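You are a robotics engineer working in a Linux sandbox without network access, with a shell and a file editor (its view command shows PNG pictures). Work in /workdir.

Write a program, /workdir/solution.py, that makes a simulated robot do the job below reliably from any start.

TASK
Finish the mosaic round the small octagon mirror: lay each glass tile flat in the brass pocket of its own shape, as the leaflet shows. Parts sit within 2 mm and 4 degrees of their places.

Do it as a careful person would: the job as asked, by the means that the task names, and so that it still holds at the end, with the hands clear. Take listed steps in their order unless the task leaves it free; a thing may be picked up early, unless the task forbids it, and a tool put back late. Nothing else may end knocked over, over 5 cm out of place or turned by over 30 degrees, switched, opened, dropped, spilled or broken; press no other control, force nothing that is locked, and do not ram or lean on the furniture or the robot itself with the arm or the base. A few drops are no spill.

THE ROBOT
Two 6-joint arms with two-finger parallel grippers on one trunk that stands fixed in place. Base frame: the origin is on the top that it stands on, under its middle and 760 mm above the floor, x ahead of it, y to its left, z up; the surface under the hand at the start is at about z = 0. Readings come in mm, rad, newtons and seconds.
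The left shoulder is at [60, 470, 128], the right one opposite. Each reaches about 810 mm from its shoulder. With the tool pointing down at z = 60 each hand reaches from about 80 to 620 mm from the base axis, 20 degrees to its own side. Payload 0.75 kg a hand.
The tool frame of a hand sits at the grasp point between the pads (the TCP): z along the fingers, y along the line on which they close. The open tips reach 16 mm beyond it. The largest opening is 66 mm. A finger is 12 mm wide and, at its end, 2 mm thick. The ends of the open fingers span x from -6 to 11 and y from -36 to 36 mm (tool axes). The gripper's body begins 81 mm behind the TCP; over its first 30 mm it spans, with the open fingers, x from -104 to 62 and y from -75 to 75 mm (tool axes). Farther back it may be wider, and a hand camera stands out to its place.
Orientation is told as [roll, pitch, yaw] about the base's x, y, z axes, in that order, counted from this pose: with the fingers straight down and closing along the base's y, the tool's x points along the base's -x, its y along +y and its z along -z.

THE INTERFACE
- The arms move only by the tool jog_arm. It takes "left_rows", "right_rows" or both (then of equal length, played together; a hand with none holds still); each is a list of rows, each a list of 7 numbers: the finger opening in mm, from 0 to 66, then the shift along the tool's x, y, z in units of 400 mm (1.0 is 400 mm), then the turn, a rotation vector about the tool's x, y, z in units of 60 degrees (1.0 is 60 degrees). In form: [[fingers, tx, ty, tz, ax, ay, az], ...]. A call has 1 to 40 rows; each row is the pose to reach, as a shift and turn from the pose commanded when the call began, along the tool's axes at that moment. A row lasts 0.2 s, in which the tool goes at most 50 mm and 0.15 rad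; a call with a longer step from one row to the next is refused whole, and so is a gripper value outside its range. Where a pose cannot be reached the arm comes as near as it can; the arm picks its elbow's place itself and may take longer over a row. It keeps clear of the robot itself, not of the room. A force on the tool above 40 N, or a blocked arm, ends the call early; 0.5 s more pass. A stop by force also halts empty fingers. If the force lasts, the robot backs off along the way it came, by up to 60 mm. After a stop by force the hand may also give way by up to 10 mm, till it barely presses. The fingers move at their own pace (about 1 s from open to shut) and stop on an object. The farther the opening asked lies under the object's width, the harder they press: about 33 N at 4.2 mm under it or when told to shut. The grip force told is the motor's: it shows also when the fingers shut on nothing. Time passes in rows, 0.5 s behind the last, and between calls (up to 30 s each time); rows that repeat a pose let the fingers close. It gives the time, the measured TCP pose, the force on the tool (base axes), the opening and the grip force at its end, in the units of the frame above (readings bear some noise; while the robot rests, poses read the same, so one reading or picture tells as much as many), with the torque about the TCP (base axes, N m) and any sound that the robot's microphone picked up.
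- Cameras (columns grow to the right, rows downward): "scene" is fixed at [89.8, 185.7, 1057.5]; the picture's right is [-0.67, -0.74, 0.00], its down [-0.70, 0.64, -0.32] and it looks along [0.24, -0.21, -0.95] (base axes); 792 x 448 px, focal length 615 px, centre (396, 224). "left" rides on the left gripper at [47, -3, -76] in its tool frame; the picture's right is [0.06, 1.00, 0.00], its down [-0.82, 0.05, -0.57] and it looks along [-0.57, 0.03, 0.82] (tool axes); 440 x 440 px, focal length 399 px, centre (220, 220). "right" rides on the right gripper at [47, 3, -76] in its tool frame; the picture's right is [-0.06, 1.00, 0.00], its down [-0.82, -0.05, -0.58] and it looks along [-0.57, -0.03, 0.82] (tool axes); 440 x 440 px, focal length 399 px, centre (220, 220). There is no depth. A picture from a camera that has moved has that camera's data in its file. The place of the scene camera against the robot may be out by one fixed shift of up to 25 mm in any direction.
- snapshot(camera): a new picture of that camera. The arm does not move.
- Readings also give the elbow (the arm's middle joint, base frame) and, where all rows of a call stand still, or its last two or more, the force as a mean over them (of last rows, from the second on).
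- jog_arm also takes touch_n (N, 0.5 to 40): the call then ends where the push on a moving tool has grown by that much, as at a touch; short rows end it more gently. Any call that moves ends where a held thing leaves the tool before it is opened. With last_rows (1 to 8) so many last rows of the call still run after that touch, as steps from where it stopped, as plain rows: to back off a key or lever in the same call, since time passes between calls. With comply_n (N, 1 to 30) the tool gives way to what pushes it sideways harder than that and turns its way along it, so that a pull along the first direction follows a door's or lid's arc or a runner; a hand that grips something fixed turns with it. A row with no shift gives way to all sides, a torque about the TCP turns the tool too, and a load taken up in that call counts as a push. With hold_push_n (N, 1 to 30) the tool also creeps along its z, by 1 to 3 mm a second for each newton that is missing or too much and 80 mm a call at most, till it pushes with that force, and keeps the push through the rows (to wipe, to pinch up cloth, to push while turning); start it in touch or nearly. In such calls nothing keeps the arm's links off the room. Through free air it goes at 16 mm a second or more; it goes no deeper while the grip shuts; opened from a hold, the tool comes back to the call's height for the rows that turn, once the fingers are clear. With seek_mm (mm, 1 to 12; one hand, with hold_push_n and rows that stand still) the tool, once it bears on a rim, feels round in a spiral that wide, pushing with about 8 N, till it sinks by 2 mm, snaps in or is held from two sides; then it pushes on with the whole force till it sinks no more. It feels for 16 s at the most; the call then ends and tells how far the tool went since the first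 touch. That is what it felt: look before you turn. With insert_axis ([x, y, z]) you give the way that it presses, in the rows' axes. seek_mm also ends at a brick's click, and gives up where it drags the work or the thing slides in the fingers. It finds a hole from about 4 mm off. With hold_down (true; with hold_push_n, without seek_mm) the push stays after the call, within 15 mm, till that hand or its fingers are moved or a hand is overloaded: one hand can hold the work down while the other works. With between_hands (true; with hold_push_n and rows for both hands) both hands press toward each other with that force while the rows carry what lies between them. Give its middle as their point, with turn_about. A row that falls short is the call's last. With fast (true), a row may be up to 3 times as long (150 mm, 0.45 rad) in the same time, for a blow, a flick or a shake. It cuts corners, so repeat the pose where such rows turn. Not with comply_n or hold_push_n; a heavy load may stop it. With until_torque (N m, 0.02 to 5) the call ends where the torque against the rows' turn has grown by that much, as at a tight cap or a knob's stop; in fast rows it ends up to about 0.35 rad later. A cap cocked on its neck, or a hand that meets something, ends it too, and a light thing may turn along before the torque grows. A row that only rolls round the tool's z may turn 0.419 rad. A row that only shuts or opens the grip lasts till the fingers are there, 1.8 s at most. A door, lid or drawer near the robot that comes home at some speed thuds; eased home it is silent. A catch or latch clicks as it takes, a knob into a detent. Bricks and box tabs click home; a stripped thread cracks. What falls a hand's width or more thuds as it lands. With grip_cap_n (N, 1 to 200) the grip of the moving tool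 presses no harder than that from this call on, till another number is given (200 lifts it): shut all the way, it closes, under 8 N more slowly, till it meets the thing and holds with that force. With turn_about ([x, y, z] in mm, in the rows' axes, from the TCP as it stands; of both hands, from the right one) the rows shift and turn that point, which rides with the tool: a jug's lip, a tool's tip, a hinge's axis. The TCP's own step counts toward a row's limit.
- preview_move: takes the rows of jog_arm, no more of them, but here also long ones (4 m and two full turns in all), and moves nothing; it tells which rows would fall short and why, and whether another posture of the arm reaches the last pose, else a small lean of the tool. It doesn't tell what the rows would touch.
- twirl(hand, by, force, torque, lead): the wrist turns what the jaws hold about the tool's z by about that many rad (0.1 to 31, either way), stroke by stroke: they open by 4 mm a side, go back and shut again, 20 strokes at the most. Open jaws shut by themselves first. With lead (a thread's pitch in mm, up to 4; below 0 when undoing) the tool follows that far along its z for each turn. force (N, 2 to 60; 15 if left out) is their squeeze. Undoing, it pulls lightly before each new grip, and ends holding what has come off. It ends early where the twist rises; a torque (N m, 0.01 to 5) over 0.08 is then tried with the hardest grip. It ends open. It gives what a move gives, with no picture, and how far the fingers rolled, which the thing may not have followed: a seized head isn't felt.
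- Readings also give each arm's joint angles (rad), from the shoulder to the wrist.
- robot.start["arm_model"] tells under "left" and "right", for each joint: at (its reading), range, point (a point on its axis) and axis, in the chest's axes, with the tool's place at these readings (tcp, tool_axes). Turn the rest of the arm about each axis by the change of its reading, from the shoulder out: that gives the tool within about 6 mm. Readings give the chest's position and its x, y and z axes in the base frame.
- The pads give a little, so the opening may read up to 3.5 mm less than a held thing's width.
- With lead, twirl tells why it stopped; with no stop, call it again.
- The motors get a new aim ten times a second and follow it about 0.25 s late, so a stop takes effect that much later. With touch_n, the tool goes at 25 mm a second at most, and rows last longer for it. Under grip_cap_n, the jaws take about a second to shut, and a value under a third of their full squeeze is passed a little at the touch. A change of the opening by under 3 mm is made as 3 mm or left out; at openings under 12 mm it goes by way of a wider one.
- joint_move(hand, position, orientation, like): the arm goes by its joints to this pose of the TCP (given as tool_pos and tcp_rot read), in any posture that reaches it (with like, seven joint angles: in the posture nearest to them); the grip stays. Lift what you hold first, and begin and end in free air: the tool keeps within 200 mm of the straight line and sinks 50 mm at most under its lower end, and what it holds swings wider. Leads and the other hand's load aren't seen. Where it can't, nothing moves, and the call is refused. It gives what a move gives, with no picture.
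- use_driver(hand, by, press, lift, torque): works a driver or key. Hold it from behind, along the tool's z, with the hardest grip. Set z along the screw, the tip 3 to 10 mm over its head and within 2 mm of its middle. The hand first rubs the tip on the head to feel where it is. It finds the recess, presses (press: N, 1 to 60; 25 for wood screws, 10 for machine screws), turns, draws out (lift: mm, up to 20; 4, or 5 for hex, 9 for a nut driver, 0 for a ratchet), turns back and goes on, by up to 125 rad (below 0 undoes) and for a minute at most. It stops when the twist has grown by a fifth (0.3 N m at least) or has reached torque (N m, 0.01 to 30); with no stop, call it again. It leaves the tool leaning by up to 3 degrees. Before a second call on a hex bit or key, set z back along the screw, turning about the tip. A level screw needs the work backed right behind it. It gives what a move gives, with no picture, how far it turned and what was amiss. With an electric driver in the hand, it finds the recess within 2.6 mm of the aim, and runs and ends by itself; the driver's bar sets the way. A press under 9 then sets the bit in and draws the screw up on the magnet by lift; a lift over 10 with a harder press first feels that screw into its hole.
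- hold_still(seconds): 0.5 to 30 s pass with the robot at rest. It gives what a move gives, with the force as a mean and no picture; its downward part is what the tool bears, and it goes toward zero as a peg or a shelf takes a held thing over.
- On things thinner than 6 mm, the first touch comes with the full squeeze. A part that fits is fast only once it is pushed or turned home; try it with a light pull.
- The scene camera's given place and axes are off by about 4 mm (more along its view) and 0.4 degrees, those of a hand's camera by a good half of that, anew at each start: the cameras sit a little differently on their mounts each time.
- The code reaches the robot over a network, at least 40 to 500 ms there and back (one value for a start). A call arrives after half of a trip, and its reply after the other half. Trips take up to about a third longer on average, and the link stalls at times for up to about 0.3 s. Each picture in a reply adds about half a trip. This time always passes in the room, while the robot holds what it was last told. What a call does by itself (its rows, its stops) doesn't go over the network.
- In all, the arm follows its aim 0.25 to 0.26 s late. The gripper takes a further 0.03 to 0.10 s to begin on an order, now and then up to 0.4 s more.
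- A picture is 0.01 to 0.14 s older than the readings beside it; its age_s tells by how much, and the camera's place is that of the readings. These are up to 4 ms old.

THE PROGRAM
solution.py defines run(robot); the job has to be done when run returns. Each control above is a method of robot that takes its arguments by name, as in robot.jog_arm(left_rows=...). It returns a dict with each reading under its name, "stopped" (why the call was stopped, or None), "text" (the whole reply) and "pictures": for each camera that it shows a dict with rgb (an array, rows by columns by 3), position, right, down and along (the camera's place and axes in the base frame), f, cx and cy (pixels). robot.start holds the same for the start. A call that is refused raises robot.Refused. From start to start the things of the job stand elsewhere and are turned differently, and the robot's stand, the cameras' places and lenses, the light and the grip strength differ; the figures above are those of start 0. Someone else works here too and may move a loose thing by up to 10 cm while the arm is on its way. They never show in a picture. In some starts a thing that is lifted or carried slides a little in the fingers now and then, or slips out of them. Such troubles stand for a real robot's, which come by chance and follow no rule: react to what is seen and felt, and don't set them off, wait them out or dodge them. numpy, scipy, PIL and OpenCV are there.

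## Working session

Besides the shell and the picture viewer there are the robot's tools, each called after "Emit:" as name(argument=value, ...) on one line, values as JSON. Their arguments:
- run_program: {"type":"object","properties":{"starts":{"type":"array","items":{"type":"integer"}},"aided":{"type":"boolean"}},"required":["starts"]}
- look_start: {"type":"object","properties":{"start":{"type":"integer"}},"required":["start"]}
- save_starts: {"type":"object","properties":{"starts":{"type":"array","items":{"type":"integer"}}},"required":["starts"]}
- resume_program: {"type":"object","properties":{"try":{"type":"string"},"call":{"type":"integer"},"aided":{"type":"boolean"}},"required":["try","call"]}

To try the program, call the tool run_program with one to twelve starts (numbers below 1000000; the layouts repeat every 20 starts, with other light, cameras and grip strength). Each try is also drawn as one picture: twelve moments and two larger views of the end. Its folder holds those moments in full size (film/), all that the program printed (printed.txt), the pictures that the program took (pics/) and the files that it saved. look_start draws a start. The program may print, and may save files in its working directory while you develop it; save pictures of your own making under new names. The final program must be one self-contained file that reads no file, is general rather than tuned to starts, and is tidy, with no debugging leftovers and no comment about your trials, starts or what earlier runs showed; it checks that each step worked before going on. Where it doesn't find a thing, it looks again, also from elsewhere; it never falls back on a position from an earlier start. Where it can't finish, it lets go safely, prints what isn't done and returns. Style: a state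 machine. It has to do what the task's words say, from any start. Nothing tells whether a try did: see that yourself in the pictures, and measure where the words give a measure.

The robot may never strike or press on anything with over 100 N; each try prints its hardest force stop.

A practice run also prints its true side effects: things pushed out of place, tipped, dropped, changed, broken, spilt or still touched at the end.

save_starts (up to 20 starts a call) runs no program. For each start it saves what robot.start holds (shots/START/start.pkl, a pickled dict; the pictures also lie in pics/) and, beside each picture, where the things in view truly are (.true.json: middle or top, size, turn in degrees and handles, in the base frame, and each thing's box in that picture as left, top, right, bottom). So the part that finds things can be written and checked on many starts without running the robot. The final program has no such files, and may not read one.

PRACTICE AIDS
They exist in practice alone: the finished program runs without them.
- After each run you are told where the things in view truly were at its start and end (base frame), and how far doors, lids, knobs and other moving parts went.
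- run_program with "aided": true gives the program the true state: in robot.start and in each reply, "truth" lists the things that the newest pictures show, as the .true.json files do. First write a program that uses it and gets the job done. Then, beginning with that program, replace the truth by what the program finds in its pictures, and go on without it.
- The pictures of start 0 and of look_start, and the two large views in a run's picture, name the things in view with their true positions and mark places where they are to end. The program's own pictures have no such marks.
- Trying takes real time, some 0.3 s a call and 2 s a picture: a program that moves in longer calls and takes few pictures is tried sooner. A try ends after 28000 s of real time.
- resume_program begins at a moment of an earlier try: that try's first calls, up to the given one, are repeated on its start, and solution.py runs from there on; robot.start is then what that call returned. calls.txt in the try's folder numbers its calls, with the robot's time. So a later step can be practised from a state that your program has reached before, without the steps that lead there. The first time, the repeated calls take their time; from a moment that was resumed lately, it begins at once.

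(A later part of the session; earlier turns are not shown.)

```bash
cd /workdir && sed -n 1,420p solution.py
```

```text
"""Lay the glass tiles into the brass pockets round the octagon mirror.

The hand cameras find the brass frame, which also serves to calibrate both arms.
A state machine then takes the tiles in the leaflet's order: find, grasp, measure
in the hand, carry, insert, inspect. A tile that cannot go straight to its pocket is
put down for another grip, and turned over on the way if it lies face down.

Lengths are mm, angles rad, and poses are 4 x 4 matrices in the base frame unless
said otherwise.
"""
import enum
import itertools
from dataclasses import dataclass

import cv2
import numpy as np
from numpy.linalg import inv, norm
from scipy.optimize import least_squares
from scipy.spatial.transform import Rotation

# ---------------------------------------------------------------- geometry

X, Y, Z = np.eye(3)
DEG = np.pi / 180


def pose(position=(0, 0, 0), turn=(0, 0, 0)):
    """The pose with this position and rotation vector."""
    matrix = np.eye(4)
    matrix[:3, :3] = cv2.Rodrigues(np.array(turn, float))[0]
    matrix[:3, 3] = position
    return matrix


def turned(turn, about=(0, 0, 0)):
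    """The motion that turns by a rotation vector about a point."""
    return pose(about, turn) @ pose(np.negative(about))


def parts(matrix):
    """A pose's position and rotation vector as six numbers."""
    return np.r_[matrix[:3, 3], Rotation.from_matrix(matrix[:3, :3]).as_rotvec()]


def apply(matrix, points):
    return np.asarray(points) @ matrix[:3, :3].T + matrix[:3, 3]


def raised(matrix, height):
    return pose(Z * height) @ matrix


def unit(vectors):
    return vectors / np.maximum(norm(vectors, axis=-1, keepdims=True), 1e-9)


def heading(angle):
    return np.array([np.cos(angle), np.sin(angle), 0])


def yaw_of(matrix):
    return np.arctan2(matrix[1, 0] - matrix[0, 1], matrix[0, 0] + matrix[1, 1])


def tilt_of(matrix):
    return np.arccos(np.clip(abs(matrix[2, 2]), 0, 1))


def wrapped(angle):
    return (angle + np.pi) % (2 * np.pi) - np.pi


# ---------------------------------------------------------------- the kit
# The frame's own axes: origin in its middle on top of the brass, x to the hanger.

INNER_RIM = (55.0, 58.0)
OUTER_RIM = (102.0, 106.0)
FRAME_APOTHEM = 112.0
HANGER = (120, 0, -6)
FRAME_HEIGHT = 18.5
BOARD_HEIGHT = 9.0
POCKET_DEPTH = 4.5
DIVIDER_WIDTH = 3.0
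PLAY = 0.7
THICKNESS = 13.0
BEVEL = 0.6
PAD_WIDTH = 11.0
CORE = -Z * THICKNESS / 2
FACE_UP = np.eye(4)
FACE_DOWN = turned(Y * np.pi, CORE)

# Bearings at which each divider meets the middle of the inner and of the outer rim.
DIVIDERS = DEG * np.array([
    (7.59, 14.14), (44.24, 37.81), (75.63, 82.13), (103.03, 101.93),
    (141.74, 148.17), (173.26, 169.97), (191.90, 195.09), (232.40, 225.85),
    (261.70, 268.16), (306.26, 300.87), (327.86, 330.04), (367.59, 374.14)])
COLOURS = ("purple", "white", "green", "blue", "yellow", "purple",
           "teal", "green", "blue", "yellow", "teal")
LEAFLET_STEPS = ((8, 9, 10), (0, 1, 2), (3, 4, 5), (7, 6))


def side_at(bearing):
    """The number of the octagon's side that lies at this bearing."""
    return round(bearing / (45 * DEG))


def on_octagon(bearing, apothem):
    return heading(bearing) * apothem / np.cos(bearing - side_at(bearing) * 45 * DEG)


def octagon(apothem, first=0, last=8):
    """An octagon's corners between two of its sides, anticlockwise."""
    return [on_octagon((side + 0.5) * 45 * DEG, apothem) for side in range(first, last)]


def pocket_rim(number, rim, inset):
    """A pocket's corners along the inner (0) or outer (1) rim, anticlockwise."""
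    apothem = (INNER_RIM[1] + inset, OUTER_RIM[0] - inset)[rim]
    ends, sides = [], []
    for bearings, sign in ((DIVIDERS[number], 1), (DIVIDERS[number + 1], -1)):
        foot = on_octagon(bearings[0], np.mean(INNER_RIM))
        along = unit(on_octagon(bearings[1], np.mean(OUTER_RIM)) - foot)
        foot = foot + sign * (DIVIDER_WIDTH / 2 + inset) * np.cross(Z, along)
        sides.append(side_at(bearings[rim]))
        outward = heading(sides[-1] * 45 * DEG)
        ends.append(foot + along * (apothem - foot @ outward) / (along @ outward))
    return [ends[0], *octagon(apothem, *sides), ends[1]]


def pocket_outline(number, inset=0.0):
    return np.array(pocket_rim(number, 1, inset) + pocket_rim(number, 0, inset)[::-1])


def edges_of(outline):
    return np.stack([outline, np.roll(outline, -1, axis=0)], axis=1)


def outwards(edges):
    """The ways that these edges of an anticlockwise outline face."""
    return unit(np.cross(edges[:, 1] - edges[:, 0], Z))


def cut_up(edges, length, margin):
    """Cut edges into pieces of about this length, leaving out their ends."""
    pieces = []
    for start, end in edges:
        size = norm(end - start)
        count = max(1, round((size - 2 * margin) / length))
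        stops = start + np.linspace(margin, size - margin, count + 1)[:, None] * unit(end - start)
        pieces += zip(stops[:-1], stops[1:])
    return np.array(pieces)


# Seen from above, the brass lies to the left of each of these pieces.
BRASS_EDGES = cut_up(np.concatenate(
    [edges_of(pocket_outline(number)[::-1]) for number in range(len(COLOURS))]
    + [edges_of(np.array(octagon(OUTER_RIM[1])))]), 5.0, 1.5)


def pinch(rim):
    """Where pads at x = 0 that close along y stop on an outline; None if they would turn it."""
    x, y, _ = rim[abs(rim[:, 0]) < PAD_WIDTH / 2].T
    if len(x) == 0:
        return None
    flat, opposite = x[y > y.max() - 0.05], x[y < y.min() + 0.05]
    facing = min(opposite.max() - flat.min(), flat.max() - opposite.min()) > 0.5
    return (round(y.min(), 2), round(y.max(), 2)) if facing else None


def tipped(side, angle):
    """The attitude of a tile that is tipped up onto the side that faces this way."""
    return turned(np.cross(Z, side) * angle, CORE)


@dataclass
class Grip:
    """A site midway between the pads, the width there, and how far the pads may miss it."""
    site: np.ndarray
    width: float
    leeway: float


class Tile:
    """A tile's shape (origin in the middle of its top) and what is known of it."""

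    def __init__(self, number):
        self.number = number
        self.colour = COLOURS[number]
        self.name = f"{self.colour} tile {number + 1}"
        outline = pocket_outline(number, PLAY)
        moments = cv2.moments(outline[:, :2].astype(np.float32))
        middle = np.array([moments["m10"], moments["m01"], 0]) / moments["m00"]
        self.seat = pose(middle + Z * (THICKNESS - POCKET_DEPTH))
        self.top = outline - middle
        self.corners = np.concatenate([self.top, self.top - Z * THICKNESS])
        self.pieces = cut_up(edges_of(self.top + CORE), 4.0, 1.0)
        self.grips = list(self.firm_grips())
        self.sides = self.steady_sides()
        self.pose = None
        self.found = False
        self.seated = False
        self.attempts = 0
        self.ways = []

    def steady_sides(self):
        """The ways that those sides face on which the tile can stand."""
        hull = cv2.convexHull(self.top[:, :2].astype(np.float32), returnPoints=False)
        edges = edges_of(self.top[np.sort(hull[:, 0])])
        return [side for side, (start, end) in zip(outwards(edges), edges)
                if start @ (end - start) < 0 < end @ (end - start)]

    def firm_grips(self):
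        """Grips with one pad flat on an outer edge, each as central as its leeway allows."""
        rim = cut_up(edges_of(self.top), 0.25, 0)[:, 0]
        for side in sorted({side_at(bearing) for bearing in DIVIDERS[self.number:self.number + 2, 1]}):
            axes = turned(Z * (45 * side - 90) * DEG)
            pinches = {x: pinch(apply(inv(axes), rim) - X * x) for x in np.arange(-35, 35, 0.5)}
            for stops, group in itertools.groupby(pinches, pinches.get):
                places = list(group)
                leeway = min(np.ptp(places) / 2, 6)
                if stops and leeway >= 2:
                    x = np.clip(0, places[0] + leeway, places[-1] - leeway)
                    yield Grip(axes @ pose([x, np.mean(stops), 0]), np.ptp(stops), leeway)


# ---------------------------------------------------------------- the arms

DOWNWARD = turned(Y * np.pi)
FINGERTIPS = np.array([2.5, 0.0, 16.0])
OPEN = 66.0
SHUT = 0.0
RELEASE = 8.0
ROW_SHIFT = 30.0
ROW_TURN = 0.125


def sag(joints):
    """How far the arm's weight draws each joint from its aim."""
    return np.array([0, 0.009 + 0.016 * np.sin(joints[1] + 0.2), 0.009, -0.007 * np.sin(joints[3]), 0, 0])


def friction(joints):
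    """How far each joint stops short of its aim."""
    return np.array([0.002, 0.007 + 0.012 * np.sin(joints[1] + 0.2), 0.008, 0.004, 0.004, 0.003])


class Interrupted(Exception):
    """A move did not run to its end."""


class Arm:
    """Moves one arm to true poses, making up for joint offsets, sag and friction."""

    def __init__(self, robot, side):
        self.robot, self.side = robot, side
        model = robot.start["arm_model"][side]
        _, shoulder, _, elbow, _, wrist, _ = np.array(model["point"])
        self.sense = np.sign(model["axis"][0][2])
        self.shoulder = shoulder + robot.start["chest position"]
        self.upper, self.fore = norm(elbow - shoulder), norm(wrist - elbow)
        self.hand = norm(model["tcp"] - wrist)
        ahead = (elbow - shoulder) @ heading(self.sense * model["at"][0])
        self.crook = np.arctan2(ahead, (elbow - shoulder)[2]) - model["at"][1]
        self.offsets = np.zeros(6)
        self.footing = np.eye(4)
        self.trim = np.zeros((3, 6))
        self.opening = OPEN
        self.read(robot.start)
        self.told_mount = inv(self.told) @ camera_pose(robot.start["pictures"][side])
        self.mount = self.told_mount
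        self.board_colour = np.full(3, 150.0)
        self.forget_aim()

    def forward(self, joints):
        """The tool's pose at these joint angles, as the robot itself reckons it."""
        waist, shoulder, elbow, roll, pitch, twist = joints
        base = pose(self.shoulder, Z * self.sense * waist)
        upper = apply(turned(Y * (shoulder + self.crook)), Z * self.upper)
        return (base @ pose(upper, Y * (shoulder + elbow))
                @ pose(Z * self.fore, Z * self.sense * roll) @ turned(Y * pitch)
                @ pose(Z * self.hand, Z * self.sense * twist))

    def inverse(self, tool):
        """The joint angles for a pose of the tool; a stretched arm if it is too far."""
        wrist = apply(tool, -Z * self.hand) - self.shoulder
        waist = np.arctan2(wrist[1], wrist[0])
        cosine = (wrist @ wrist - self.upper ** 2 - self.fore ** 2) / (2 * self.upper * self.fore)
        bend = np.arccos(np.clip(cosine, -1, 1))
        lean = (np.arctan2(norm(wrist[:2]), wrist[2])
                - np.arctan2(self.fore * np.sin(bend), self.upper + self.fore * np.cos(bend)))
        rest = inv(turned(Z * waist) @ turned(Y * (lean + bend))) @ tool
        return np.array([self.sense * waist, lean - self.crook, bend + self.crook,
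                         self.sense * np.arctan2(rest[1, 2], rest[0, 2]),
                         np.arccos(np.clip(rest[2, 2], -1, 1)),
                         self.sense * np.arctan2(rest[2, 1], -rest[2, 0])])

    def true_pose(self, joints):
        return self.footing @ self.forward(joints + self.offsets)

    def joints_for(self, tool):
        return self.inverse(inv(self.footing) @ tool) - self.offsets

    def spare(self, tool):
        """How many rad the joints have to spare at a pose; below zero it is out of reach."""
        _, _, elbow, roll, pitch, twist = self.joints_for(tool)
        return min(elbow - 0.44, 2.85 - elbow, 1.3 - abs(roll), pitch - 0.3,
                   2.1 - pitch, 2.95 - abs(twist))

    def read(self, reply):
        turn = Rotation.from_euler("xyz", reply[f"{self.side}_tcp_rot"]).as_rotvec()
        self.told = pose(reply[f"{self.side}_tool_pos"], turn) @ DOWNWARD
        self.width = reply[f"{self.side}_grip_width"]

    @property
    def joints(self):
        return self.inverse(self.told)

    @property
    def tool(self):
        return self.true_pose(self.joints)

    @property
    def grips_tile(self):
        return self.opening == SHUT and self.width > THICKNESS / 2

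    def look(self):
        picture = self.robot.snapshot(camera=self.side)["pictures"][self.side]
        self.told = camera_pose(picture) @ inv(self.told_mount)
        return View(self, picture)

    def forget_aim(self):
        """Take the measured pose for the commanded one, as the robot does at a stop."""
        self.aim = self.told
        self.aim_known = False

    def renew_aim(self):
        """In free air, command the present pose outright, so that the aim is known."""
        if self.aim_known:
            return
        self.aim = self.forward(self.joints - sag(self.joints))
        angles = Rotation.from_matrix((self.aim @ DOWNWARD)[:3, :3]).as_euler("xyz")
        try:
            self.read(self.robot.joint_move(
                hand=self.side, position=self.aim[:3, 3].tolist(), orientation=angles.tolist(),
                like=np.insert(self.inverse(self.aim), 2, 0).tolist()))
            self.aim_known = True
        except self.robot.Refused:
            self.forget_aim()

    def jog(self, steps):
        """Play motions from the commanded pose as the rows of one call."""
        scale = np.repeat([400, 60 * DEG], 3)
        rows = [[float(self.opening), *(parts(step) / scale).tolist()] for step in steps]
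        try:
            reply = self.robot.jog_arm(**{f"{self.side}_rows": rows})
        except self.robot.Refused as refusal:
            raise Interrupted(str(refusal)) from refusal
        self.read(reply)
        self.aim = self.aim @ steps[-1]
        trouble = reply["stopped"] or next(
            (key for key in reply if key.startswith(f"{self.side} hand")), None)
        if trouble:
            self.forget_aim()
            raise Interrupted(trouble)

    def grip(self, opening):
        self.opening = opening
        self.jog([np.eye(4)] * 2)

    def release(self):
        """Open the fingers just enough to free what is between them."""
        self.grip(min(self.width + RELEASE, OPEN))

    def line(self, start, goal, shift=ROW_SHIFT, turn=ROW_TURN):
        """Poses along a straight way that eases to its end and keeps the wrist in range."""
        first, last = self.joints_for(start), self.joints_for(goal)
        between = [self.forward(joints) for joints in np.linspace(first, last, 9)]
        turning = 8 * max(norm(parts(inv(a) @ b)[3:]) for a, b in zip(between, between[1:]))
        count = int(max(norm((goal - start)[:3, 3]) / shift, turning / turn)) + 1
        poses = []
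        for share in np.r_[np.arange(0.7, count), count] / count:
            tool = self.true_pose(first + share * (last - first))
            tool[:3, 3] = (start + share * (goal - start))[:3, 3]
            poses.append(tool)
        return poses

    def follow(self, poses, learning=0.0):
        """Go through the poses, aiming ahead in each joint by its friction.

        The share of the final error that is given by learning goes into later aims.
        """
        last, way, aims = self.joints, np.zeros(6, int), [self.aim]
        for tool in poses:
            joints = self.joints_for(tool)
            moves = abs(joints - last) > 0.001
            way = np.where(moves, np.sign(joints - last), way).astype(int)
            last = np.where(moves, joints, last)
            lead = friction(joints) * way - sag(joints) + self.trim[way, range(6)]
            aim = self.forward(joints + lead)
            step = parts(inv(aims[-1]) @ aim)
            count = int(max(norm(step[:3]) / 48, norm(step[3:]) / 0.147)) + 1
            aims += [aims[-1] @ pose(*np.split(step * (i + 1) / count, 2)) for i in range(count)]
        aims = aims[1:] + aims[-1:]
        while aims:
            steps = [inv(self.aim) @ aim for aim in aims[:40]]
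            steps = list(itertools.takewhile(lambda step: norm(parts(step)[3:]) < 2.9, steps))
            self.jog(steps)
            aims = aims[len(steps):]
        miss = np.clip(self.joints_for(poses[-1]) - self.joints, -0.008, 0.008)
        self.trim[way, range(6)] += learning * miss * abs(way)
        self.trim = np.clip(self.trim, -0.012, 0.012)

    def move(self, goal, shift, learning=0.1):
        """Go straight through free air, so many mm to a row."""
        self.follow(self.line(self.tool, goal, shift), learning)

    def settle(self, goal, tolerance):
        """Correct the remaining error, a few times at the most."""
        for _ in range(3):
            if norm((self.tool - goal)[:3, 3]) < tolerance:
```

```bash
cd /workdir && sed -n 420,860p solution.py
```

```text
            if norm((self.tool - goal)[:3, 3]) < tolerance:
                break
            self.follow([goal], learning=0.4)


# ---------------------------------------------------------------- pictures

# A finger's corners in the tool's axes, with y counted from its pad.
FINGER = np.array([(8.2, 1.6, 16.7), (7.3, -0.2, 15.2), (-1.4, 0, 15.9), (-22.5, 5.9, -43),
                   (18, 26, -35), (-22.5, 45, -50)])
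FINGER_OUTLINE = FINGER[[[4, 0], [1, 2], [2, 3]]]


def camera_pose(picture):
    axes = np.transpose([picture["right"], picture["down"], picture["along"]])
    return pose(picture["position"], Rotation.from_matrix(axes).as_rotvec())


def disc(radius):
    return cv2.getStructuringElement(cv2.MORPH_ELLIPSE, (2 * radius + 1,) * 2)


def sample(image, pixels):
    """The image's values at sub-pixel places."""
    grid = pixels.reshape(len(pixels), -1, 2).astype(np.float32)
    values = cv2.remap(image, grid, None, cv2.INTER_LINEAR, borderMode=cv2.BORDER_REPLICATE)
    return values.reshape(pixels.shape[:-1] + image.shape[2:])


class View:
    """A hand camera's picture, with the state of the arm when it was taken."""

    def __init__(self, arm, picture):
        self.arm = arm
        self.rgb = np.ascontiguousarray(picture["rgb"], np.uint8)
        self.focal = picture["f"]
        self.centre = np.array([picture["cx"], picture["cy"]]) - 0.5
        self.size = np.array(self.rgb.shape[1::-1])
        self.joints = arm.joints
        self.width = arm.width
        self.locate()

    def locate(self):
        """Work out the camera's pose and the fingers' mask by the present calibration."""
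        self.tool = self.arm.true_pose(self.joints)
        self.camera = self.tool @ self.arm.mount
        mask = self.blank()
        for side in (-1, 1):
            corners = apply(self.tool, (FINGER + Y * self.width / 2) * (1, side, 1))
            cv2.fillConvexPoly(mask, cv2.convexHull(self.project(corners).astype(np.int32)), 1)
        self.fingers = cv2.dilate(mask, disc(6 if self.arm.offsets.any() else 14))

    def blank(self):
        return np.zeros(self.rgb.shape[:2], np.uint8)

    def balanced(self):
        """The picture in units of the board's colour."""
        return (self.rgb / self.arm.board_colour).astype(np.float32)

    def project(self, points):
        local = (points - self.camera[:3, 3]) @ self.camera[:3, :3]
        return local[..., :2] / np.maximum(local[..., 2:], 5) * self.focal + self.centre

    def point_at(self, pixels, height):
        """Where the rays through these pixels meet a level plane."""
        rays = ((pixels - self.centre) / self.focal) @ self.camera[:3, :2].T + self.camera[:3, 2]
        drop = (height - self.camera[2, 3]) / np.minimum(rays[..., 2:], -0.05)
        return self.camera[:3, 3] + rays * drop

    def eye(self, place):
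        """Where the camera is in the axes of a pose."""
        return apply(inv(place), self.camera[:3, 3])

    def holds(self, pixels):
        return ((pixels > 3) & (pixels < self.size - 4)).all(axis=-1)

    def shows(self, pixels, hidden=None):
        """Which pixels lie in the picture and are not hidden."""
        mask = self.fingers if hidden is None else self.fingers | hidden
        column, row = np.moveaxis(np.clip(pixels, 0, self.size - 1).astype(int), -1, 0)
        return self.holds(pixels) & (mask[row, column] == 0)

    def sees(self, points):
        """Which points are in view; the fingers never hide what lies between them."""
        pixels = self.project(points)
        between = abs(apply(inv(self.tool), points)[..., 1]) < self.width / 2 + 2
        return self.shows(pixels) | between & self.holds(pixels)

    def cover(self, placings, margin=0):
        """The mask of what these (tile, pose) pairs cover."""
        mask = self.blank()
        for tile, place in placings:
            top, foot = np.split(self.project(apply(place, tile.corners)).round().astype(np.int32), 2)
            for face in (top, *np.concatenate([edges_of(top), edges_of(foot)[:, ::-1]], axis=1)):
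                cv2.fillPoly(mask, [face], 1)
        return cv2.dilate(mask, disc(margin))

    def scan(self, image, pieces, reach):
        """Sample the image across projected edge pieces.

        Gives the pieces' middles and normals, the offsets tried, and for each of these
        the image's values to the left and to the right.
        """
        start, end = np.moveaxis(self.project(pieces), 1, 0)
        normals = unit(end - start)[:, ::-1] * (1, -1)
        offsets = np.arange(-reach - 1.5, reach + 1.6, 0.5)
        along = start[:, None] + np.linspace(0, 1, 7)[:, None] * (end - start)[:, None]
        grid = along[:, :, None] + offsets[:, None] * normals[:, None, None]
        profiles = sample(image, grid).mean(axis=1)
        return (start + end) / 2, normals, offsets[2:-2], profiles[:, 4:], profiles[:, :-4]


@dataclass
class Matches:
    """Points on a thing's edges (its own axes) and the lines where a view shows them."""
    view: View
    points: np.ndarray
    pixels: np.ndarray
    normals: np.ndarray
    weights: np.ndarray

    def misses(self, place):
        seen = self.view.project(apply(place, self.points))
        return ((seen - self.pixels) * self.normals).sum(axis=1)

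    def hits(self, place, tolerance):
        """How many of the points are borne out by the picture."""
        return (self.weights * (abs(self.misses(place)) < tolerance)).sum()


def best_peaks(strength, offsets, merit=1.0):
    """Each row's best peak, nearer ones being preferred: its offset and height."""
    middle = strength[:, 1:-1]
    peaks = (strength * merit)[:, 1:-1] * ((middle >= strength[:, :-2]) & (middle >= strength[:, 2:]))
    index = (peaks * np.exp(-(offsets[1:-1] / offsets[-1]) ** 2)).argmax(axis=1)
    rows = np.arange(len(strength))
    before, peak, after = (strength[rows, index + i] for i in range(3))
    fine = np.clip((before - after) / np.minimum(2 * (before + after) - 4 * peak, -1e-6), -1, 1)
    return offsets[index + 1] + fine * (offsets[1] - offsets[0]), peaks[rows, index]


def slopes(function, place):
    """A function's value at a pose, and its slopes for small motions of that pose."""
    value = function(place)
    nudged = [function(place @ pose(step[:3], step[3:])) for step in np.eye(6) * 1e-4]
    return value, (np.array(nudged) - value).T / 1e-4


def adjust(place, matches, tolerance, doubt):
    """Fit a pose to matches, robustly; doubt(pose) gives prior residuals in sigmas."""
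    weights = np.concatenate([match.weights for match in matches]) / (0.5 * tolerance) ** 2
    for _ in range(2):
        miss, slope = slopes(lambda p: np.concatenate([m.misses(p) for m in matches]), place)
        prior, prior_slope = slopes(doubt, place)
        weighted = slope.T * weights / (1 + (miss / tolerance) ** 2) ** 2
        step = -np.linalg.solve(weighted @ slope + prior_slope.T @ prior_slope,
                                weighted @ miss + prior_slope.T @ prior)
        place = place @ pose(step[:3], step[3:])
    return place


def near(expected, sigmas):
    """A prior that holds a pose near this one: three sigmas in mm, three in degrees."""
    back, scale = inv(expected), np.multiply(sigmas, [1, 1, 1, DEG, DEG, DEG])
    return lambda place: parts(back @ place) / scale


# ---------------------------------------------------------------- seeing the frame


def brass_image(view):
    """An image in which brass is bright, whether it glares or lies in shadow."""
    red, _, blue = cv2.split(view.rgb.astype(np.float32))
    return np.sqrt(np.maximum(red - 0.5 * np.minimum(blue, 100), 0) + 10)


def match_frame(view, image, place, reach, hidden=None):
    pieces = BRASS_EDGES[view.shows(view.project(apply(place, BRASS_EDGES)), hidden).all(axis=1)]
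    if len(pieces) < 12:
        return None
    middles, normals, offsets, left, right = view.scan(image, apply(place, pieces), reach)
    offset, height = best_peaks(np.maximum(left - right, 0), offsets)
    return Matches(view, pieces.mean(axis=1), middles + normals * offset[:, None], normals,
                   np.clip(2 * height - 0.6, 0, 1))


def fit_frame(views, guess, sigmas, reaches, placings=()):
    """Fit the brass edges that no tile hides; gives the pose, the hits and the edges in view."""
    layers = [(view, brass_image(view), view.cover(placings, 3)) for view in views]
    place = guess
    for reach in reaches:
        matches = [match for view, image, hidden in layers
                   if (match := match_frame(view, image, place, reach, hidden))]
        if not matches:
            return guess, 0, 0
        place = adjust(place, matches, reach / 2.5, near(guess, sigmas))
    return place, sum(m.hits(place, 1.2) for m in matches), sum(len(m.points) for m in matches)


def spot_frame(view, yaws, scales=(1.0,)):
    """Search a view for the pattern of brass strips; gives a score and a rough pose."""
    cell, cells, stamp = 3.0, 170, 90
    middle = view.point_at(view.centre - (0, 30), BOARD_HEIGHT + FRAME_HEIGHT)
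    spread = (np.arange(cells) - (cells - 1) / 2) * cell
    pixels = view.project(middle + spread[:, None] * X + spread[:, None, None] * Y)
    plan = sample(cv2.GaussianBlur(brass_image(view), (0, 0), 1.2), pixels)
    strips = np.minimum(cv2.morphologyEx(plan, cv2.MORPH_TOPHAT, disc(2)), 3)
    strips = cv2.GaussianBlur(strips, (0, 0), 0.8) - cv2.GaussianBlur(strips, (0, 0), 3)
    strips *= view.shows(pixels)
    found = []
    for yaw, scale in itertools.product(yaws, scales):
        spots = apply(turned(Z * yaw), BRASS_EDGES.mean(axis=1)) * scale / cell + stamp / 2
        pattern = np.zeros((stamp, stamp), np.float32)
        np.add.at(pattern, (spots[:, 1].astype(int), spots[:, 0].astype(int)), 1)
        _, score, _, corner = cv2.minMaxLoc(cv2.matchTemplate(strips, pattern, cv2.TM_CCORR))
        centre = middle + np.r_[np.subtract(corner, (cells - stamp) / 2) * cell, 0]
        eye = view.camera[:3, 3]
        found.append((score, pose(eye + (centre - eye) / scale, Z * yaw)))
    return max(found, key=lambda entry: entry[0])


def measure_frame(view, guess):
    """The frame's pose by this view alone, or None if too few edges bear it out."""
    place, hits, edges = fit_frame([view], guess, (30, 30, 30, 8, 8, 8), (12, 10, 7, 5, 3, 2.5, 2.5))
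    return place if hits > max(110, 0.55 * edges) else None


def board_colour(views, frame):
    """The colour in which these views show the board round the frame."""
    ring = apply(frame, [heading(angle) * (FRAME_APOTHEM + 28) - Z * FRAME_HEIGHT
                         for angle in np.arange(0, 360, 3) * DEG])
    colours = [sample(view.rgb, view.project(ring))[view.shows(view.project(ring))] for view in views]
    return np.median(np.concatenate(colours), axis=0)


def mount_by_fingers(views):
    """The camera's place on the hand, from the fingers' outline in an arm's views."""
    view = views[0]
    image = -np.log(np.mean([other.rgb.mean(axis=2) for other in views], axis=0, dtype=np.float32) + 10)
    outline = FINGER_OUTLINE + Y * view.width / 2
    pieces = cut_up(np.concatenate([outline, outline[:, ::-1] * (1, -1, 1)]), 3.0, 1.0)
    tool = view.tool
    for reach in (20, 14, 8, 4, 3):
        shown = pieces[(view.project(apply(tool, pieces)) // view.size == 0).all(axis=(1, 2))]
        middles, normals, offsets, left, right = view.scan(image, apply(tool, shown), reach)
        offset, height = best_peaks(np.maximum(left - right, 0), offsets)
        matches = Matches(view, shown.mean(axis=1), middles + normals * offset[:, None], normals,
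                          np.clip(5 * height, 0, 1))
        tool = adjust(tool, [matches], reach / 2, near(view.tool, (3, 3, 3, 0.05, 0.05, 0.05)))
    return inv(tool) @ view.camera


def calibrate(arms, sightings):
    """Find each arm's joint offsets, camera mount and footing from views of the frame.

    A sighting is a view and the frame's pose in that camera's axes. Gives the frame's
    pose and the typical error that is left.
    """
    first, seen = sightings[0]
    rough = first.camera @ seen
    level = pose([*rough[:2, 3], BOARD_HEIGHT + FRAME_HEIGHT], Z * yaw_of(rough))
    tips = [apply(inv(mount_by_fingers([view for view, _ in sightings if view.arm is arm])), FINGERTIPS)
            for arm in arms]
    per_arm = np.r_[DEG * np.array([1.5, 0.5, 0.5, 4, 2, 3]),
                    2, 2, 2, [0.2 * DEG] * 3, 4, 4, 1, 0.4 * DEG, 0.4 * DEG, 0]
    sigmas = np.r_[50, 50, 0.3, 10 * DEG, np.tile(per_arm, len(arms))]
    noise = np.array([0.25, 0.25, 0.4, 0.15 * DEG, 0.15 * DEG, 0.1 * DEG])

    def unpack(unknowns):
        values = unknowns * sigmas
        for arm, own in zip(arms, np.split(values[4:], len(arms))):
            arm.offsets = own[:6]
            arm.mount = arm.told_mount @ pose(own[6:9], own[9:12])
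            arm.footing = pose(own[12:15]) @ turned(own[15:], arm.shoulder)
        return level @ pose(values[:3], Z * values[3])

    def errors(unknowns):
        back = inv(unpack(unknowns))
        return np.array([parts(back @ view.arm.true_pose(view.joints) @ view.arm.mount @ frame)
                         for view, frame in sightings])

    def residuals(unknowns):
        misses = (errors(unknowns) / noise).ravel()
        at_tips = [(apply(inv(arm.mount), FINGERTIPS) - tip) / 0.4 for arm, tip in zip(arms, tips)]
        misses = np.concatenate([misses, *at_tips])
        return np.r_[misses / (1 + (misses / 3) ** 2) ** 0.25, unknowns]

    best = least_squares(residuals, np.zeros(len(sigmas)), max_nfev=40).x
    return unpack(best), np.median(norm(errors(best)[:, :3], axis=1))


# ---------------------------------------------------------------- seeing the tiles

# Each colour's hue and its spread in degrees, and the saturation from which it counts.
HUES = {"yellow": (58, 22, 0.15), "green": (96, 25, 0.15), "teal": (185, 25, 0.22),
        "blue": (230, 20, 0.33), "purple": (267, 20, 0.22)}
BEVEL_ILLUSION = 0.015
LEVELS = (0.2, 0.3, 0.45, 0.65, 0.9)
BEARINGS = np.array([heading(angle)[:2] for angle in np.arange(0, 360, 10) * DEG])
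SPINS = np.array([turned(Z * yaw * DEG) for yaw in range(0, 360, 6)])
SLANTS = [tipped(heading(2 * np.pi * (i + 0.5) / count), tilt * DEG)
          for tilt, count in ((0, 1), (13, 6), (26, 10), (40, 14), (55, 16)) for i in range(count)]


def visible_edges(tile, place, eye, with_back):
    """The pieces of a tile's edges that face an eye, their worth, and which are on its outline.

    As seen from the eye, the tile lies to the left of each piece of its outline.
    """
    eye, level = eye - CORE, abs(place[2, 2])
    half = Z * (THICKNESS / 2 - BEVEL * np.clip(2 * abs(unit(eye)[2]), 0.4, 1))
    front, back = tile.pieces + half, tile.pieces - half
    if eye[2] < 0:
        front, back = back[:, ::-1], front[:, ::-1]
    normals = outwards(tile.pieces)
    facing = (unit(eye - tile.pieces[:, 0]) * normals).sum(axis=1)
    side = np.where(facing > 0.25, 0.4, 0.1) * (facing > 0.02)
    lit_side = side * (1 + 1.5 * (normals @ place[2, :3]).clip(0, 1))
    face_shows = abs(eye[2]) > THICKNESS
    face = np.where(side, side * (0.25 + 0.75 * level), 0.5 + 0.5 * level) if face_shows else lit_side
    swing = np.cross(unit(tile.top - eye), eye)[:, 2]
    ends = tile.top[[swing.argmax(), swing.argmin()], None] + CORE + [(half, -half), (-half, half)]
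    return (np.concatenate([front, back, ends]), np.r_[face, lit_side * with_back, 1 - level, 1 - level],
            np.r_[side * face_shows == 0, side > 0, True, True])


def glare(view):
    """How washed out each pixel of a view is, from 0 to 1."""
    red, green, blue = cv2.split(view.rgb.astype(np.float32))
    warmth, lightness, _ = cv2.split(view.balanced())
    white = (np.minimum(red, blue) - 190) / 35
    clipped = (np.minimum(red + 25, green) - 232) / 14
    pale = np.min([(green - 205) / 15, (lightness - 1.2) / 0.15, (lightness - warmth + 0.01) / 0.04], axis=0)
    return np.max([white, clipped, pale], axis=0).clip(0, 1)


class Appearance:
    """How much each pixel of a view looks like a tile of one colour, or like glare on it."""

    def __init__(self, view, colour):
        self.view = view
        image = view.balanced()
        smooth = cv2.GaussianBlur(image, (0, 0), 0.8) + 0.03
        clipped = view.rgb[..., 0] > 244
        smooth[clipped, 0] = smooth[clipped, :2].max(axis=1)
        hue, saturation, _ = cv2.split(cv2.cvtColor(smooth, cv2.COLOR_RGB2HSV))
        if colour in HUES:
            middle, spread, least = HUES[colour]
            self.tint = np.exp(-((hue - middle) / spread) ** 4) * np.clip(saturation / least - 0.5, 0, 1)
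            self.likeness = np.maximum(self.tint, glare(view))
        else:
            self.tint = self.likeness = image[..., 2] ** 2 / 4 * (saturation < 0.36)
        grey = image.mean(axis=2, keepdims=True)
        self.layers = np.dstack([image - 0.6 * grey, self.likeness])

    def blobs(self, hidden):
        """The outlines of patches of this colour that lie mostly in the clear."""
        for image, level in [(self.tint, 0.55)] + [(self.likeness, level) for level in LEVELS]:
            mask = ((image > level) & ((self.view.fingers | hidden) == 0)).astype(np.uint8)
            mask = cv2.morphologyEx(cv2.medianBlur(mask, 5), cv2.MORPH_OPEN, disc(5))
            for contour in cv2.findContours(mask, cv2.RETR_LIST, cv2.CHAIN_APPROX_NONE)[0]:
                if not 700 < -cv2.contourArea(contour, oriented=True) < 50000:
                    continue
                tinted = self.tint[cv2.fillPoly(self.view.blank(), [contour], 1) > 0] > level
                outline = contour[:, 0].astype(float)
                beyond = outline + 3 * unit(outline - outline.mean(axis=0))
                if tinted.mean() > 0.15 and self.view.shows(beyond).mean() > 0.75:
                    yield outline

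    def match(self, tile, place, reach, with_back):
        """Match a tile's edges; gives the matches and what they could weigh at best."""
        view = self.view
        pieces, worth, outer = visible_edges(tile, place, view.eye(place), with_back)
        shown = view.sees(apply(place, pieces)).all(axis=1) & (worth > 0)
        pieces, worth, outer = pieces[shown], worth[shown], outer[shown]
        if len(pieces) < 12:
            return None
        middles, normals, offsets, inside, outside = view.scan(self.layers, apply(place, pieces), reach)
        usual = np.median(sample(self.likeness, view.project(apply(place, pieces[:, 0] * (0.7, 0.7, 0) + Z * pieces[0, 0, 2]))))
        within, beyond = (np.minimum(side[..., 3] / max(usual, 0.2), 1) for side in (inside, outside))
        merit = (0.03 + within) * (1 - 0.6 * beyond * outer[:, None])
        contrast = np.sqrt(norm((inside - outside)[..., :3], axis=2))
        offset, height = best_peaks(np.maximum(contrast - 0.1, 0), offsets, merit)
        return Matches(view, pieces.mean(axis=1), middles + normals * offset[:, None], normals,
                       worth * np.clip(height / 0.12 - 0.2, 0, 1)), worth.sum()


def guess_poses(view, outline, tile, turns):
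    """Rough poses, each with its misfit, in which a tile so turned would give this outline."""
    rays = np.c_[(outline - view.centre) / view.focal, np.ones(len(outline))] @ view.camera[:3, :3].T
    ahead = unit(rays.mean(axis=0))
    across = unit(np.cross(view.camera[:3, 1], ahead))
    bearings = BEARINGS @ np.array([across, np.cross(ahead, across)])
    centring = BEARINGS @ np.linalg.pinv(BEARINGS)
    extent = ((rays / (rays @ ahead)[:, None]) @ bearings.T).max(axis=0)
    shape = extent - extent @ centring
    facing = turns[:, :, 2] @ ahead
    face = (bearings @ turns @ tile.top.T).max(axis=2) - 0.4
    relief = turns[:, :, 2] @ bearings.T * np.sign(facing)[:, None] * CORE[2]
    guesses = []
    for extents, doubt in ((face + relief, 9 * (abs(facing) < 0.3)), (face + abs(relief), 0)):
        shapes = extents - extents @ centring
        distances = (shapes ** 2).sum(axis=1) / (shapes @ shape)
        shifts = (distances[:, None] * extent - extents) @ np.linalg.pinv(bearings, 1e-6).T
        cores = view.camera[:3, 3] + distances[:, None] * ahead + shifts
        excess = cores[:, 2] - np.clip(cores[:, 2], THICKNESS / 2, 45)
        misfits = ((distances[:, None] * shape - shapes).std(axis=1) + (excess / (0.1 * distances)) ** 2
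                   + 0.8 * np.arccos(abs(turns[:, 2, 2]).clip(0.5, 1)) + doubt)
        cores -= np.outer(excess / ahead[2], ahead)
        guesses += [(misfits[i], turns[i], cores[i]) for i in np.argsort(misfits)[:30] if misfits[i] < 2.5]
    return [(misfit, np.block([[turn, core[:, None]], [0, 0, 0, 1]]) @ pose(-CORE))
            for misfit, turn, core in guesses]


def grain(tile, place, views):
    """How well the streaks in a tile at this pose run along its y axis, as in the kit."""
    spread = np.arange(-40, 41)
    points = spread[:, None] * X + spread[:, None, None] * Y
    face = cv2.fillPoly(np.zeros(points.shape[:2]), [(tile.top[:, :2] - spread[0]).astype(np.int32)], 1)
    pattern = np.zeros(face.shape)
    for view in views:
        pixels = view.project(apply(place, points + Z * np.clip(view.eye(place)[2], -THICKNESS, 0)))
        shade = sample(view.rgb.min(axis=2), pixels)
        clear = cv2.erode(face, disc(3)) * view.shows(pixels) * (shade < 190)
        fine, coarse = (cv2.GaussianBlur(shade * clear, (0, 0), blur)
                        / cv2.GaussianBlur(clear + 1e-6, (0, 0), blur) for blur in (0.7, 2))
        pattern += clear * np.clip(fine - coarse, -5, 5)
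    along, across = ((np.roll(pattern, 3, axis) * pattern).sum() for axis in (0, 1))
    return (along - across) / ((pattern ** 2).sum() + 100)


@dataclass
class Fit:
    """A tile's pose and the share of its edges that the pictures bear out."""
    pose: np.ndarray
    share: float


def fit_tile(tile, appearances, guess, doubt, reaches, with_back=True):
    """Fit a tile's edges. Less is asked of a standing tile, which mirrors the table."""
    place = guess
```

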